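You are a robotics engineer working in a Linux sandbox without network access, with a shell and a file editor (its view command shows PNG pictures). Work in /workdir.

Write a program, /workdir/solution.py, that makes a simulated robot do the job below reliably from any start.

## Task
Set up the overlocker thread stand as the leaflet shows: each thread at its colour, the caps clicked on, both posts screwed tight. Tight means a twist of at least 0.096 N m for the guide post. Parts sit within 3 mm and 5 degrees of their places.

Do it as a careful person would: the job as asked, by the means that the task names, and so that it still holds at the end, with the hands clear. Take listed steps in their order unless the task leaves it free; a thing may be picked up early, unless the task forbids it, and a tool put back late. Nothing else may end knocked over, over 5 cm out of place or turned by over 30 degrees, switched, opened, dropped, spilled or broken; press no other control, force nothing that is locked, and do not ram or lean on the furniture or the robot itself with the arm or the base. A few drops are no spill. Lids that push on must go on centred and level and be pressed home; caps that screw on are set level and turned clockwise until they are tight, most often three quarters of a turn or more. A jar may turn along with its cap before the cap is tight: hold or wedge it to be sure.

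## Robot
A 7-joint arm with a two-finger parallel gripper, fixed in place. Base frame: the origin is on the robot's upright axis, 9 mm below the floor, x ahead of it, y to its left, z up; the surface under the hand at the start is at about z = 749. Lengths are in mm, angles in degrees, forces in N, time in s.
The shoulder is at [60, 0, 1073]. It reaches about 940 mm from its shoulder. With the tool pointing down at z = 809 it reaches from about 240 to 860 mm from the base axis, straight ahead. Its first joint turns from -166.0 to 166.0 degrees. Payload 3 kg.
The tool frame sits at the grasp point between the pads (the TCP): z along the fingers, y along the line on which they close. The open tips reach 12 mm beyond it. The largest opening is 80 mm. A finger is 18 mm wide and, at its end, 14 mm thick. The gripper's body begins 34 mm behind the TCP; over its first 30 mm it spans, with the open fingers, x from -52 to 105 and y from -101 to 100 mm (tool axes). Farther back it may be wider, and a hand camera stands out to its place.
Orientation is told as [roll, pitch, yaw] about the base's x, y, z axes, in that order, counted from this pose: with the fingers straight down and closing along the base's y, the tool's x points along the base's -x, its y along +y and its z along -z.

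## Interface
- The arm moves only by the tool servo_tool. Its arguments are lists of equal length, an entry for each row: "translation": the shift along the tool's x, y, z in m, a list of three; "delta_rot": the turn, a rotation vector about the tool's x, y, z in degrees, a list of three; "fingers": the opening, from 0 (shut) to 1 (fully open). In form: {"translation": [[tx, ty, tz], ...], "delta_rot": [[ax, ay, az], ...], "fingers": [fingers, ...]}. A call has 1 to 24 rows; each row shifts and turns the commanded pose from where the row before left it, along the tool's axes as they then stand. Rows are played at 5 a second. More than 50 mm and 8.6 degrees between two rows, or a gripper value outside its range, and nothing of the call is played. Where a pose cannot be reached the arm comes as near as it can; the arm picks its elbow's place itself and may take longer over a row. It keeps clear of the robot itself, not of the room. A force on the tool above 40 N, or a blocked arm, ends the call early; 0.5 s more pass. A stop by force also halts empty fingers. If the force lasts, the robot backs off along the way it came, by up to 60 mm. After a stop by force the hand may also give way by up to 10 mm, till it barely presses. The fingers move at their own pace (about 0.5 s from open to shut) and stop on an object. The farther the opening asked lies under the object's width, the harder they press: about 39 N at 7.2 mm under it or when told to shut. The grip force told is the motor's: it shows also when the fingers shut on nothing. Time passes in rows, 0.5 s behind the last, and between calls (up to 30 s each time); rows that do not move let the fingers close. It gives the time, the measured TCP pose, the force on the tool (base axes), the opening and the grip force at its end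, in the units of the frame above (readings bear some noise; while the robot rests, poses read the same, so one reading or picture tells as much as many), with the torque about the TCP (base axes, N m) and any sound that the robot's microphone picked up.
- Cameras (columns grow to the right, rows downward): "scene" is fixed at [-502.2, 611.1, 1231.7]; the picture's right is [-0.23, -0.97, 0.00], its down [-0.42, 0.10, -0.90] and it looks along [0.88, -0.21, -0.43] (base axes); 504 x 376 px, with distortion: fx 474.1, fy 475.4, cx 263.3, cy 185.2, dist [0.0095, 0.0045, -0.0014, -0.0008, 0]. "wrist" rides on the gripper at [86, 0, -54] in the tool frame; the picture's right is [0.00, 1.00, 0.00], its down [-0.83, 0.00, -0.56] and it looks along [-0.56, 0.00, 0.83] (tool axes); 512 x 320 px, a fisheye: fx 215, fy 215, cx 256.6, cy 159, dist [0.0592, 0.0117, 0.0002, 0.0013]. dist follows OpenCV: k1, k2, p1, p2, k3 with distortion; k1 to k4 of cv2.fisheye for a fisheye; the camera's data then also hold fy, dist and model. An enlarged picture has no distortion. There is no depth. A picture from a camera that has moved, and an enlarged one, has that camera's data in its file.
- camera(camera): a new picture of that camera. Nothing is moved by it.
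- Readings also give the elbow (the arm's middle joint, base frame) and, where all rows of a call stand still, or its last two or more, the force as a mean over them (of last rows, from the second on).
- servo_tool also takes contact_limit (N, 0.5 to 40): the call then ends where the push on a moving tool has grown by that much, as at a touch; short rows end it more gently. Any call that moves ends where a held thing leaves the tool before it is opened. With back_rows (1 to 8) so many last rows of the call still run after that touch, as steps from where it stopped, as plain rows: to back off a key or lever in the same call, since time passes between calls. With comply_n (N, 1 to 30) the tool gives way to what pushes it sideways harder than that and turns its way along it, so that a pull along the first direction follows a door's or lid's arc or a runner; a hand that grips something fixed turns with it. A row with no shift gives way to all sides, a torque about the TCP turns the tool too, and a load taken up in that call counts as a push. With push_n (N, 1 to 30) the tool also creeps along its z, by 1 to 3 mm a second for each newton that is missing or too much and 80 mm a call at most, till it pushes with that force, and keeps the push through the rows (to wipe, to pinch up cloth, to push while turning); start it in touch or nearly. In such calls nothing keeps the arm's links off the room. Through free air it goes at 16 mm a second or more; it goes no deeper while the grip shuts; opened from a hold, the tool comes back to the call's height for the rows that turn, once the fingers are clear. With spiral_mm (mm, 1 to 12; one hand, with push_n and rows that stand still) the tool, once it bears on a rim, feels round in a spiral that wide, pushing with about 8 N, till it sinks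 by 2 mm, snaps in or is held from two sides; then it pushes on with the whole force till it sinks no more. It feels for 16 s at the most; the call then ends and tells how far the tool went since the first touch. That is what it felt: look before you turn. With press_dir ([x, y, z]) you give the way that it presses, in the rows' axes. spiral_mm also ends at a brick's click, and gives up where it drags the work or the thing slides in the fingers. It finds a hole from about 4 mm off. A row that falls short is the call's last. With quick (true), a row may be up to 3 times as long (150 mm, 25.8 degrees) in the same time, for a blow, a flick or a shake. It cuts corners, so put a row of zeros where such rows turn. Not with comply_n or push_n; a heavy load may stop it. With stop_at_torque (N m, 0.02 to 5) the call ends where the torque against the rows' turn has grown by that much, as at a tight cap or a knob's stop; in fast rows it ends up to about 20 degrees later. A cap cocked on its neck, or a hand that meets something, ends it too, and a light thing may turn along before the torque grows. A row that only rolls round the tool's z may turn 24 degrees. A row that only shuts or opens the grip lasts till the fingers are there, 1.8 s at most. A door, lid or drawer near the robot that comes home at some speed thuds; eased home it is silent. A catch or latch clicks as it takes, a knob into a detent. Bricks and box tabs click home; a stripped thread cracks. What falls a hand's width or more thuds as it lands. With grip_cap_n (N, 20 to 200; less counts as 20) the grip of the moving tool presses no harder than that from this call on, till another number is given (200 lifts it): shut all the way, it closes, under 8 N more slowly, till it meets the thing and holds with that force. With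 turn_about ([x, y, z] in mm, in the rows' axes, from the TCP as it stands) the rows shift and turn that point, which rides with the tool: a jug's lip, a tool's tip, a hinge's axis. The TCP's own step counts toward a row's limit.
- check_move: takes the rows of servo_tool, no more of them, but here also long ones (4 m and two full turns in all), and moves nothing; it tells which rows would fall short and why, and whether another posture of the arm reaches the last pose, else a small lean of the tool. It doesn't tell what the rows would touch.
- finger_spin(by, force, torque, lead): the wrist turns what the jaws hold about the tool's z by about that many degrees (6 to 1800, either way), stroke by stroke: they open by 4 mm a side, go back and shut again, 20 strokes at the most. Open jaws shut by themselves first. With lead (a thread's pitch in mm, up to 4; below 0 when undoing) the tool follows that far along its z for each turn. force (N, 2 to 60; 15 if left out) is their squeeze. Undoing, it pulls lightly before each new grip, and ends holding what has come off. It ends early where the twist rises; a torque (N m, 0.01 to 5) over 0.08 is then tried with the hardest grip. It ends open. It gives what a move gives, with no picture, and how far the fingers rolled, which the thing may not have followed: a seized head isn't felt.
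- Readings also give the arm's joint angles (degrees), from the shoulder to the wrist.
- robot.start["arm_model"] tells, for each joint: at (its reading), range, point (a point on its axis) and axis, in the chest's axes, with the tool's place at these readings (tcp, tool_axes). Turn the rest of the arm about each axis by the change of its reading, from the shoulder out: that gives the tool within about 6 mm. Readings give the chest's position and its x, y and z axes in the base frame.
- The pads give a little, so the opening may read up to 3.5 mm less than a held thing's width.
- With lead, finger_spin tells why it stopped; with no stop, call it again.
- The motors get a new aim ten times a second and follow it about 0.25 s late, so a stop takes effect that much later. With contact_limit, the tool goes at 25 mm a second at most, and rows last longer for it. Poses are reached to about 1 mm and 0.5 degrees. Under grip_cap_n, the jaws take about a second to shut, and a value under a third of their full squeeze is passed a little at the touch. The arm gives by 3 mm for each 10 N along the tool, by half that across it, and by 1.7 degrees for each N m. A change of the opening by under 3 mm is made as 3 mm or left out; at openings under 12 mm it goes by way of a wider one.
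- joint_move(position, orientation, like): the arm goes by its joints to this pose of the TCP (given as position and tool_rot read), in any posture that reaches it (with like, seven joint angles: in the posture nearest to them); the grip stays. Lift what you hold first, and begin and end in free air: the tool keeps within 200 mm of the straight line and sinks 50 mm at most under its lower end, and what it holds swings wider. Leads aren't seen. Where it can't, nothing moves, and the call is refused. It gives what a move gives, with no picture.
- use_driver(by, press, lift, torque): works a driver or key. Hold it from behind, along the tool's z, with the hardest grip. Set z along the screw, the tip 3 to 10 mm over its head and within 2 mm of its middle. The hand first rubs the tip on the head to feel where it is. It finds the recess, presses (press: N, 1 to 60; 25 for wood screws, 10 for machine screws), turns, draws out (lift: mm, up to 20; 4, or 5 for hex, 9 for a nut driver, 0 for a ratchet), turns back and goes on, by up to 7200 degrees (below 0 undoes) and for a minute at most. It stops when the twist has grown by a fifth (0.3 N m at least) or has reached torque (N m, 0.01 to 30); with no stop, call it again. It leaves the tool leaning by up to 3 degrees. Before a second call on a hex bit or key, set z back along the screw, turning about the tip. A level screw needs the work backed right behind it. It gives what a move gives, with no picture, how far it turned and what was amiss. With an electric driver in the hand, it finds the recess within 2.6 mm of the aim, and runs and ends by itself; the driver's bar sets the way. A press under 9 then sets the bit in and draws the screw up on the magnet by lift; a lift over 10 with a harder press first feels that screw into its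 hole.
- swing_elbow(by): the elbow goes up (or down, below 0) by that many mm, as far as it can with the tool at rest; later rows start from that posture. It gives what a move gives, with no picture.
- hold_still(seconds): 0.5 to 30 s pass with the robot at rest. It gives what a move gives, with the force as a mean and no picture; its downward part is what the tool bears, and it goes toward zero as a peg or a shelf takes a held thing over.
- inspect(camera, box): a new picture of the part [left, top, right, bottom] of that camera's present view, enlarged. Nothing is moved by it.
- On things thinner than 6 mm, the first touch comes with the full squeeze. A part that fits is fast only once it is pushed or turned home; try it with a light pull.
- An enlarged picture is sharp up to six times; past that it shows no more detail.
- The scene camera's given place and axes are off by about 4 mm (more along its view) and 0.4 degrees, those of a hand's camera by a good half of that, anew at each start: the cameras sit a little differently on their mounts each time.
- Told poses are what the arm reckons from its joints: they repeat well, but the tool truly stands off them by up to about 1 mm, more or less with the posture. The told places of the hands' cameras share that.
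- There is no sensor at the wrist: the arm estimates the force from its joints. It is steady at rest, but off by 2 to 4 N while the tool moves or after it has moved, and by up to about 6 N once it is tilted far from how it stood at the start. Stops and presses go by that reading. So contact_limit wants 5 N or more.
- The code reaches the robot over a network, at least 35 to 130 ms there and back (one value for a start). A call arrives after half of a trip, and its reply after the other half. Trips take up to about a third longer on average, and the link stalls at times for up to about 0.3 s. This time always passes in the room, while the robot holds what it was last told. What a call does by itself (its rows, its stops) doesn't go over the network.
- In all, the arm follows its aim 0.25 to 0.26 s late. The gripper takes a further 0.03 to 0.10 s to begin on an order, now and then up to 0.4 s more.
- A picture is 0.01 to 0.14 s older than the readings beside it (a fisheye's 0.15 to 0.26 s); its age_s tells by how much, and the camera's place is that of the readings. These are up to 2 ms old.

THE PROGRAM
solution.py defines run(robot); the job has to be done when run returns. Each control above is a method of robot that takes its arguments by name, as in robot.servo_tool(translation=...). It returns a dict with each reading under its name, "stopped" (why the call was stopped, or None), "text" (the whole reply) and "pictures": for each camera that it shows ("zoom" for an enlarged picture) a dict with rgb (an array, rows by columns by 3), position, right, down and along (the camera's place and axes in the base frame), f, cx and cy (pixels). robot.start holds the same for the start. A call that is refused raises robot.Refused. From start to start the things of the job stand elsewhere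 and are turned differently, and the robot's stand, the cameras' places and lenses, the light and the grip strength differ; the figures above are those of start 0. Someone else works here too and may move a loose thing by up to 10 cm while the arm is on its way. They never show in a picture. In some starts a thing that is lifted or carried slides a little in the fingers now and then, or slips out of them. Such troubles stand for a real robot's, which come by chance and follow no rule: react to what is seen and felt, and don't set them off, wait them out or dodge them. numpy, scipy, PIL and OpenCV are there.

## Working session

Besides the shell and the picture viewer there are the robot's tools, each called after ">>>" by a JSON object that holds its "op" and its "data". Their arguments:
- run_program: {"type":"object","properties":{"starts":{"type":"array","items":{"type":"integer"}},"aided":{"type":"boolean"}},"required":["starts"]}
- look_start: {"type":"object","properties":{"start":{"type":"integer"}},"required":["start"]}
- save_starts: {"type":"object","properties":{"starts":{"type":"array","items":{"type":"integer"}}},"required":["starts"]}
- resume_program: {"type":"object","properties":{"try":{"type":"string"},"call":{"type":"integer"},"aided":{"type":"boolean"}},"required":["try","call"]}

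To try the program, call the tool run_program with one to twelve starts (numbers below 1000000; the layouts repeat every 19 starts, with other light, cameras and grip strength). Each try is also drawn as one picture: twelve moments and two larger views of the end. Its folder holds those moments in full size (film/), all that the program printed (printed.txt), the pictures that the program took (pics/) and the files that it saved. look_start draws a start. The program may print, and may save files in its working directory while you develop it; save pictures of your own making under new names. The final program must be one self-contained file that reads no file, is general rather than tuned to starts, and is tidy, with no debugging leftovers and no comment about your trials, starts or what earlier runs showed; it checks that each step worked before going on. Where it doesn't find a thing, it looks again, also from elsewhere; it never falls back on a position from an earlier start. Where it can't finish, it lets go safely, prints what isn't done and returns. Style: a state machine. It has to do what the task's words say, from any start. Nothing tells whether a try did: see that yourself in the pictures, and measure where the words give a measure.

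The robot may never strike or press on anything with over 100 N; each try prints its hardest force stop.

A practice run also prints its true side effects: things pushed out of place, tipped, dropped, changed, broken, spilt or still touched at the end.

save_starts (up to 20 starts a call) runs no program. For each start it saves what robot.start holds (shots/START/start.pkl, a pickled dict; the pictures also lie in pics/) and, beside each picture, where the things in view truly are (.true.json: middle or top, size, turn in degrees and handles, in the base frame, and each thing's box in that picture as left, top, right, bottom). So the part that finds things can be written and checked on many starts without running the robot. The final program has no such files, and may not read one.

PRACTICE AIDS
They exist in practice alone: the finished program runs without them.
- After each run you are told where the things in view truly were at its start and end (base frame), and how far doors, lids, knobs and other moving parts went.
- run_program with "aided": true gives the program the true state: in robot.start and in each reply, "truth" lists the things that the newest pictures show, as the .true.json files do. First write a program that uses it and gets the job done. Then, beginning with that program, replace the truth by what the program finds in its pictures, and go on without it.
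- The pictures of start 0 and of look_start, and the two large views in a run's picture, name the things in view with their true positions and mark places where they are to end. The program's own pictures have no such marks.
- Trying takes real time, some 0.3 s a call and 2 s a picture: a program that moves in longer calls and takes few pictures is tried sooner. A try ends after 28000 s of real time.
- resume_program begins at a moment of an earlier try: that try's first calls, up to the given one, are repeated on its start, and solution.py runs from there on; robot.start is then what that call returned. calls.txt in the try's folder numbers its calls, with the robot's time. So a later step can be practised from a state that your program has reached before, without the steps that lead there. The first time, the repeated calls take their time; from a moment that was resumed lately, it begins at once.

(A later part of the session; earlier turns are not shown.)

View /tmp/a.png

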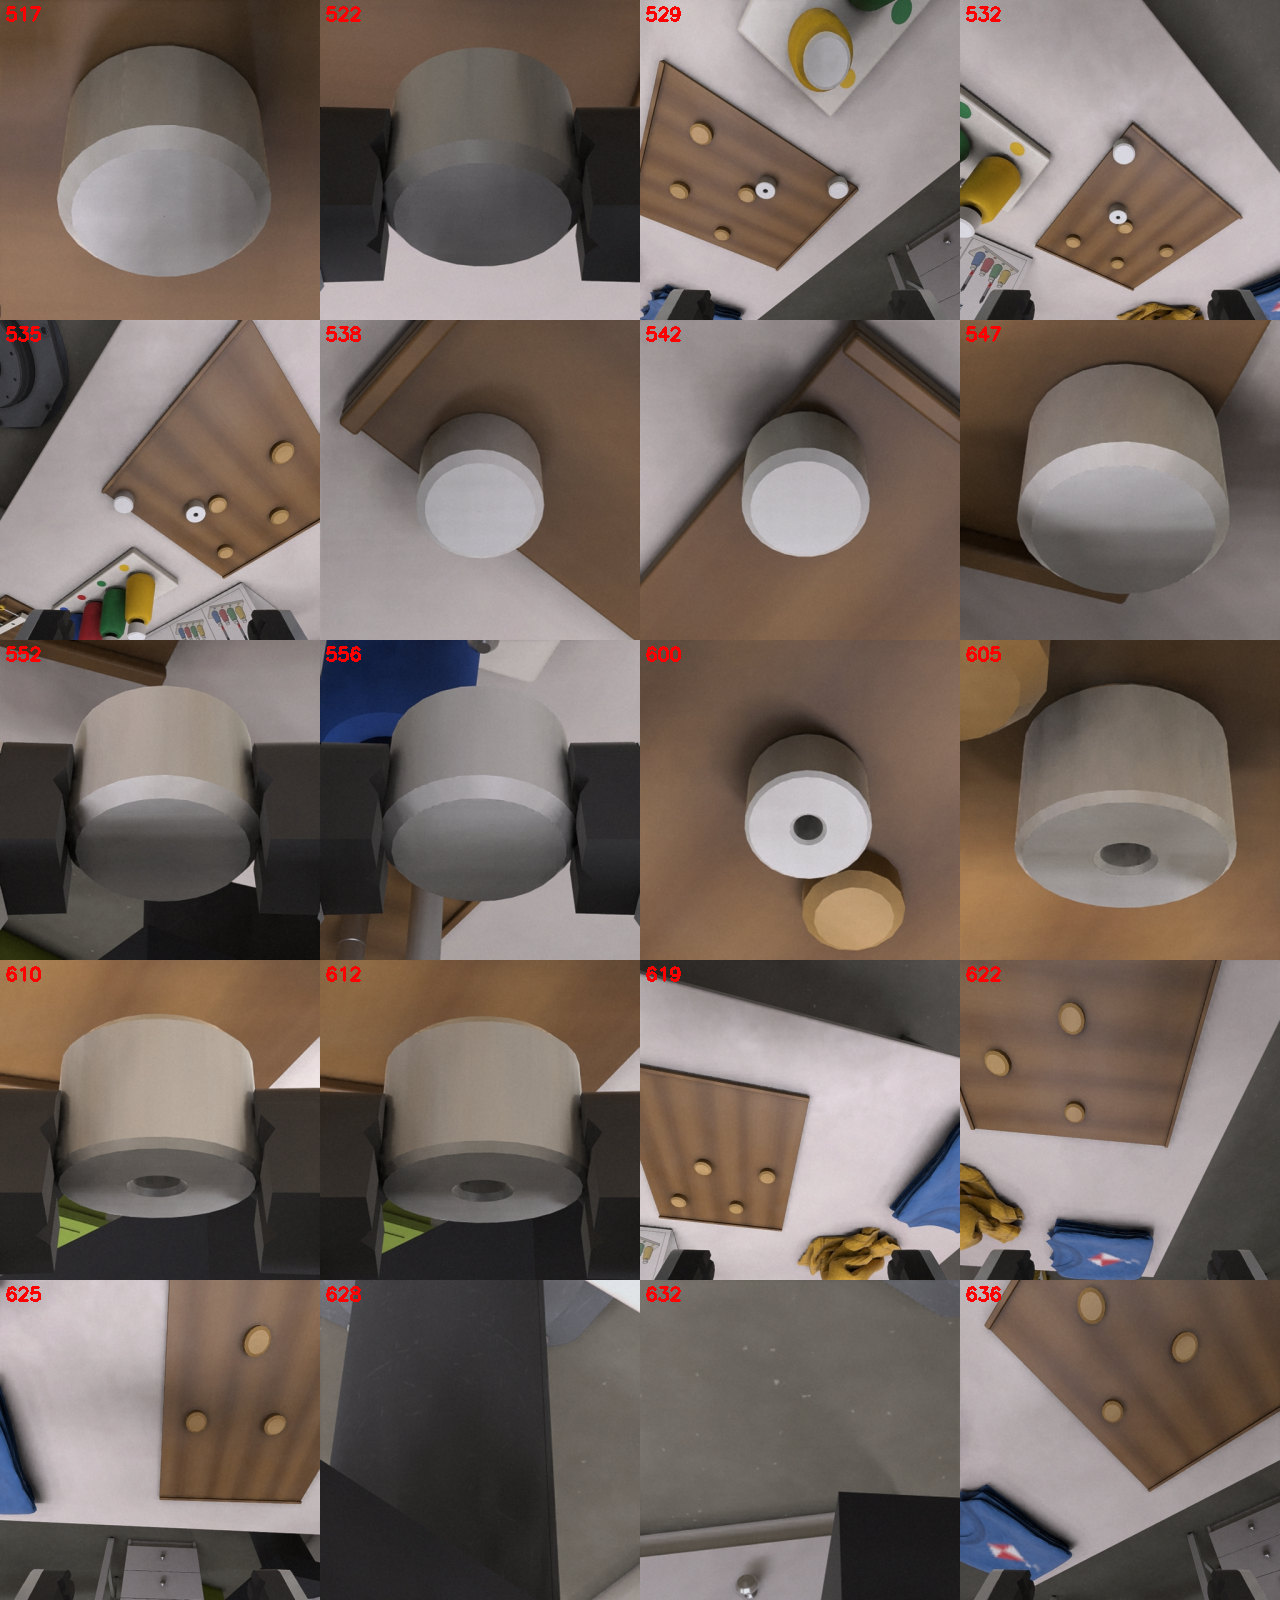

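```bash
cd /workdir && grep -n "set_down" solution.py; grep -n "def set_down" -A48 solution.py; grep -n "def lift" -A45 solution.py
```

```text
1996:        return self.carry if self.seat else self.set_down
2033:    def set_down(self):
2064:                return self.set_down
2183:            return self.carry if self.seat and part.setbacks % 3 else self.set_down
2033:    def set_down(self):
2034-        """Puts the held part on a bare spot, upright if the grasp allows, to take it anew."""
2035-        arm, part = self.arm, self.part
2036-        arm.move(arm.pose, rest=3)
2037-        self.track_held(needed=False)
2038-        planner = self.planner(part)
2039-        for landing in part.kind.landings():
2040-            move = planner.onto_table(part, self.grasp, *landing)
2041-            if move.cost < np.inf:
2042-                break
2043-        goal = move.goal if move.cost < np.inf else self.origin @ self.grasp.held
2044-        self.travel(shift(28 * EZ) @ goal @ inv(self.grasp.held))
2045-        before = self.grasp.held
2046-        self.track_held(needed=False)
2047-        tool = goal @ inv(frame(swing(before[:3, 2], self.grasp.held[:3, 2]) @ before[:3, :3],
2048-                                self.grasp.held[:3, 3]))
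2049-        arm.move(shift(20 * EZ) @ tool, pace=10, rest=2)
2050-        if arm.probe(shift(-4 * EZ) @ tool, limit=5, pace=2):
2051-            arm.nudge(0.5 * EZ)
2052-        self.let_go()
2053-        self.count_setback()
2054-        return self.choose
2055-
2056-    # ------------------------------------------------------------ states: fitting a part
2057-
2058-    def carry(self):
2059-        """Brings the held part over its seat and measures both in the same pose of the hand."""
2060-        arm, world, kind = self.arm, self.world, self.part.kind
2061-        for _ in range(4):
2062-            move = self.onto_seat(self.grasp)
2063-            if move.cost == np.inf:
2064-                return self.set_down
2065-            self.travel(shift((kind.entry + HOVER - kind.drop) * EZ) @ move.tool)
2066-            pitch = self.grasp.held[:3, 2]
2067-            self.track_held()
2068-            if angle(pitch, self.grasp.held[:3, 2]) < 4:
2069-                break
2070-        view = arm.zoom(apply(world.foot, FOOT.skin))
2071-        unseen = visible_outline(FOOT, world.foot, view, world.things()[1:])[2] < 0.15
2072-        if unseen or self.track_foot([view]) or self.previous == self.refind_foot:
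2073-            return self.insert
2074-        self.count_setback()
2075-        return self.refind_foot
2076-
2077-    def insert(self):
2078-        """Lowers the part onto its pin, feeling about for the hole if it stands on the tip."""
2079-        arm, kind, seat = self.arm, self.part.kind, self.seat
2080-        arm.heard = ""
2081-        across = unit(arm.pose[:3, 1] * [1, 1, 0])
1120:    def lift_elbow(self):
1121-        """Brings the elbow back up, where the plans count on it, if it has sagged to a side."""
1122-        if norm(self.model.solve([self.pose]).places[0, 3] - self.elbow) > 60:
1123-            with contextlib.suppress(self.robot.Refused):
1124-                self.read(self.robot.swing_elbow(by=200))
1125-
1126-    def climb(self, height):
1127-        """Goes straight up to a height, or as near to it as the arm can."""
1128-        self.play(self.line(self.pose, at_height(self.pose, max(height, height_of(self.pose))), 15))
1129-
1130-    def unwind(self, pose):
1131-        """Goes by the joints to a pose, in the posture that the plans count on."""
1132-        turned = Rotation.from_matrix(pose[:3, :3] @ DOWN).as_euler("xyz", degrees=True)
1133-        with contextlib.suppress(self.robot.Refused):
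1134-            self.read(self.robot.joint_move(
1135-                position=pose[:3, 3].tolist(), orientation=turned.tolist(),
1136-                like=self.model.solve([pose]).joints[0].tolist()))
1137-
1138-    def inspect(self, box=(140, 0, 372, 232)):
1139-        """An enlarged picture; by default of all that lies ahead of the fingers."""
1140-        reply = self.robot.inspect(camera="wrist", box=[int(edge) for edge in box])
1141-        return View(reply["pictures"]["zoom"], self.gap, self.mount, self.cast)
1142-
1143-    def zoom(self, points, margin=6):
1144-        """An enlarged picture that takes in the given points."""
1145-        self.lens.tool = self.pose
1146-        self.lens.remount(self.mount)
1147-        pixels = self.lens.project(np.asarray(points))
1148-        size = np.array(self.lens.rgb.shape[1::-1])
1149-        low = np.clip(pixels.min(0) - margin, (70, 0), size - (90, 20))
1150-        high = np.clip(pixels.max(0) + margin, low + 20, size - (70, 0))
1151-        middle, half = (low + high) / 2, np.clip((high - low) / 2, 38, 150)
1152-        return self.inspect([*np.maximum(middle - half, 0), *np.minimum(middle + half, size)])
1153-
1154-    def viewpoint(self, point, distance, spin, tip):
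1155-        """A tool pose, tipped about its y, whose camera sees a point ahead of the fingers."""
1156-        axes = rot((self.model.outward(point) + spin) * EZ) @ DOWN @ rot(tip * EY)
1157-        return frame(axes, point - axes @ (distance * SIGHT + self.mount[:3, 3]))
1158-
1159-
1160-# ---------------------------------------------------------------- the room
1161-
1162-
1163-def find_leaflet(cloud, table):
1164-    """The leaflet's pose from the largest steep plane in a point cloud, or None."""
1165-    points = cloud[cloud[:, 2] > table + 20]
--
1992:    def lift(self):
1993-        """Draws the part straight up off any peg and sees how it hangs before going sideways."""
1994-        self.arm.move(shift(LIFT * EZ) @ self.origin, pace=10, rest=3)
1995-        self.track_held(needed=False)
1996-        return self.carry if self.seat else self.set_down
1997-
1998-    def make_room(self):
1999-        """Turns to a neighbour that hinders taking the current part, or coaxes the part out."""
2000-        part = self.part
2001-        self.count_setback()
2002-        near = {other: self.effort(other) for other in self.world.loose()
2003-                if other is not part and norm((other.pose - part.pose)[:3, 3]) < 260}
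2004-        movable = [other for other in near if near[other] < np.inf]
2005-        if self.effort(part, *movable) == np.inf:
2006-            return self.coax
2007-        for count in itertools.count(1):
2008-            efforts = {group: self.effort(part, *group) + sum(map(near.get, group))
2009-                       for group in itertools.combinations(movable, count)}
2010-            if min(efforts.values()) < np.inf:
2011-                self.part, self.seat = min(efforts, key=efforts.get)[0], None
2012-                return self.look
2013-
2014-    def coax(self):
2015-        """Rolls, drags or pushes a part away from what keeps the fingers from getting round it."""
2016-        arm, part = self.arm, self.part
2017-        plan = self.planner(part).way_out(part.kind, part.pose)
2018-        if not plan:
2019-            raise Setback(f"the hand cannot get at the {part.kind.name}")
2020-        move, way, on_top = plan
2021-        self.world.shunned.append(move.tool)
2022-        arm.grip(0)
2023-        self.travel(shift(25 * EZ) @ move.tool)
2024-        if arm.probe(shift(-8 * on_top * EZ) @ move.tool, limit=5, pace=2) != on_top:
2025-            raise Setback(f"the {part.kind.name} is not where it was")
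2026-        start = shift(-2 * on_top * EZ) @ arm.pose
2027-        arm.move(start, shift((move.goal - move.tool)[:3, 3]) @ start, pace=3, rest=3)
2028-        part.pose = shift(0.85 * STROKE * way) @ part.pose
2029-        arm.nudge(6 * EZ)
2030-        self.let_go()
2031-        return self.look
2032-
2033-    def set_down(self):
2034-        """Puts the held part on a bare spot, upright if the grasp allows, to take it anew."""
2035-        arm, part = self.arm, self.part
2036-        arm.move(arm.pose, rest=3)
2037-        self.track_held(needed=False)
```

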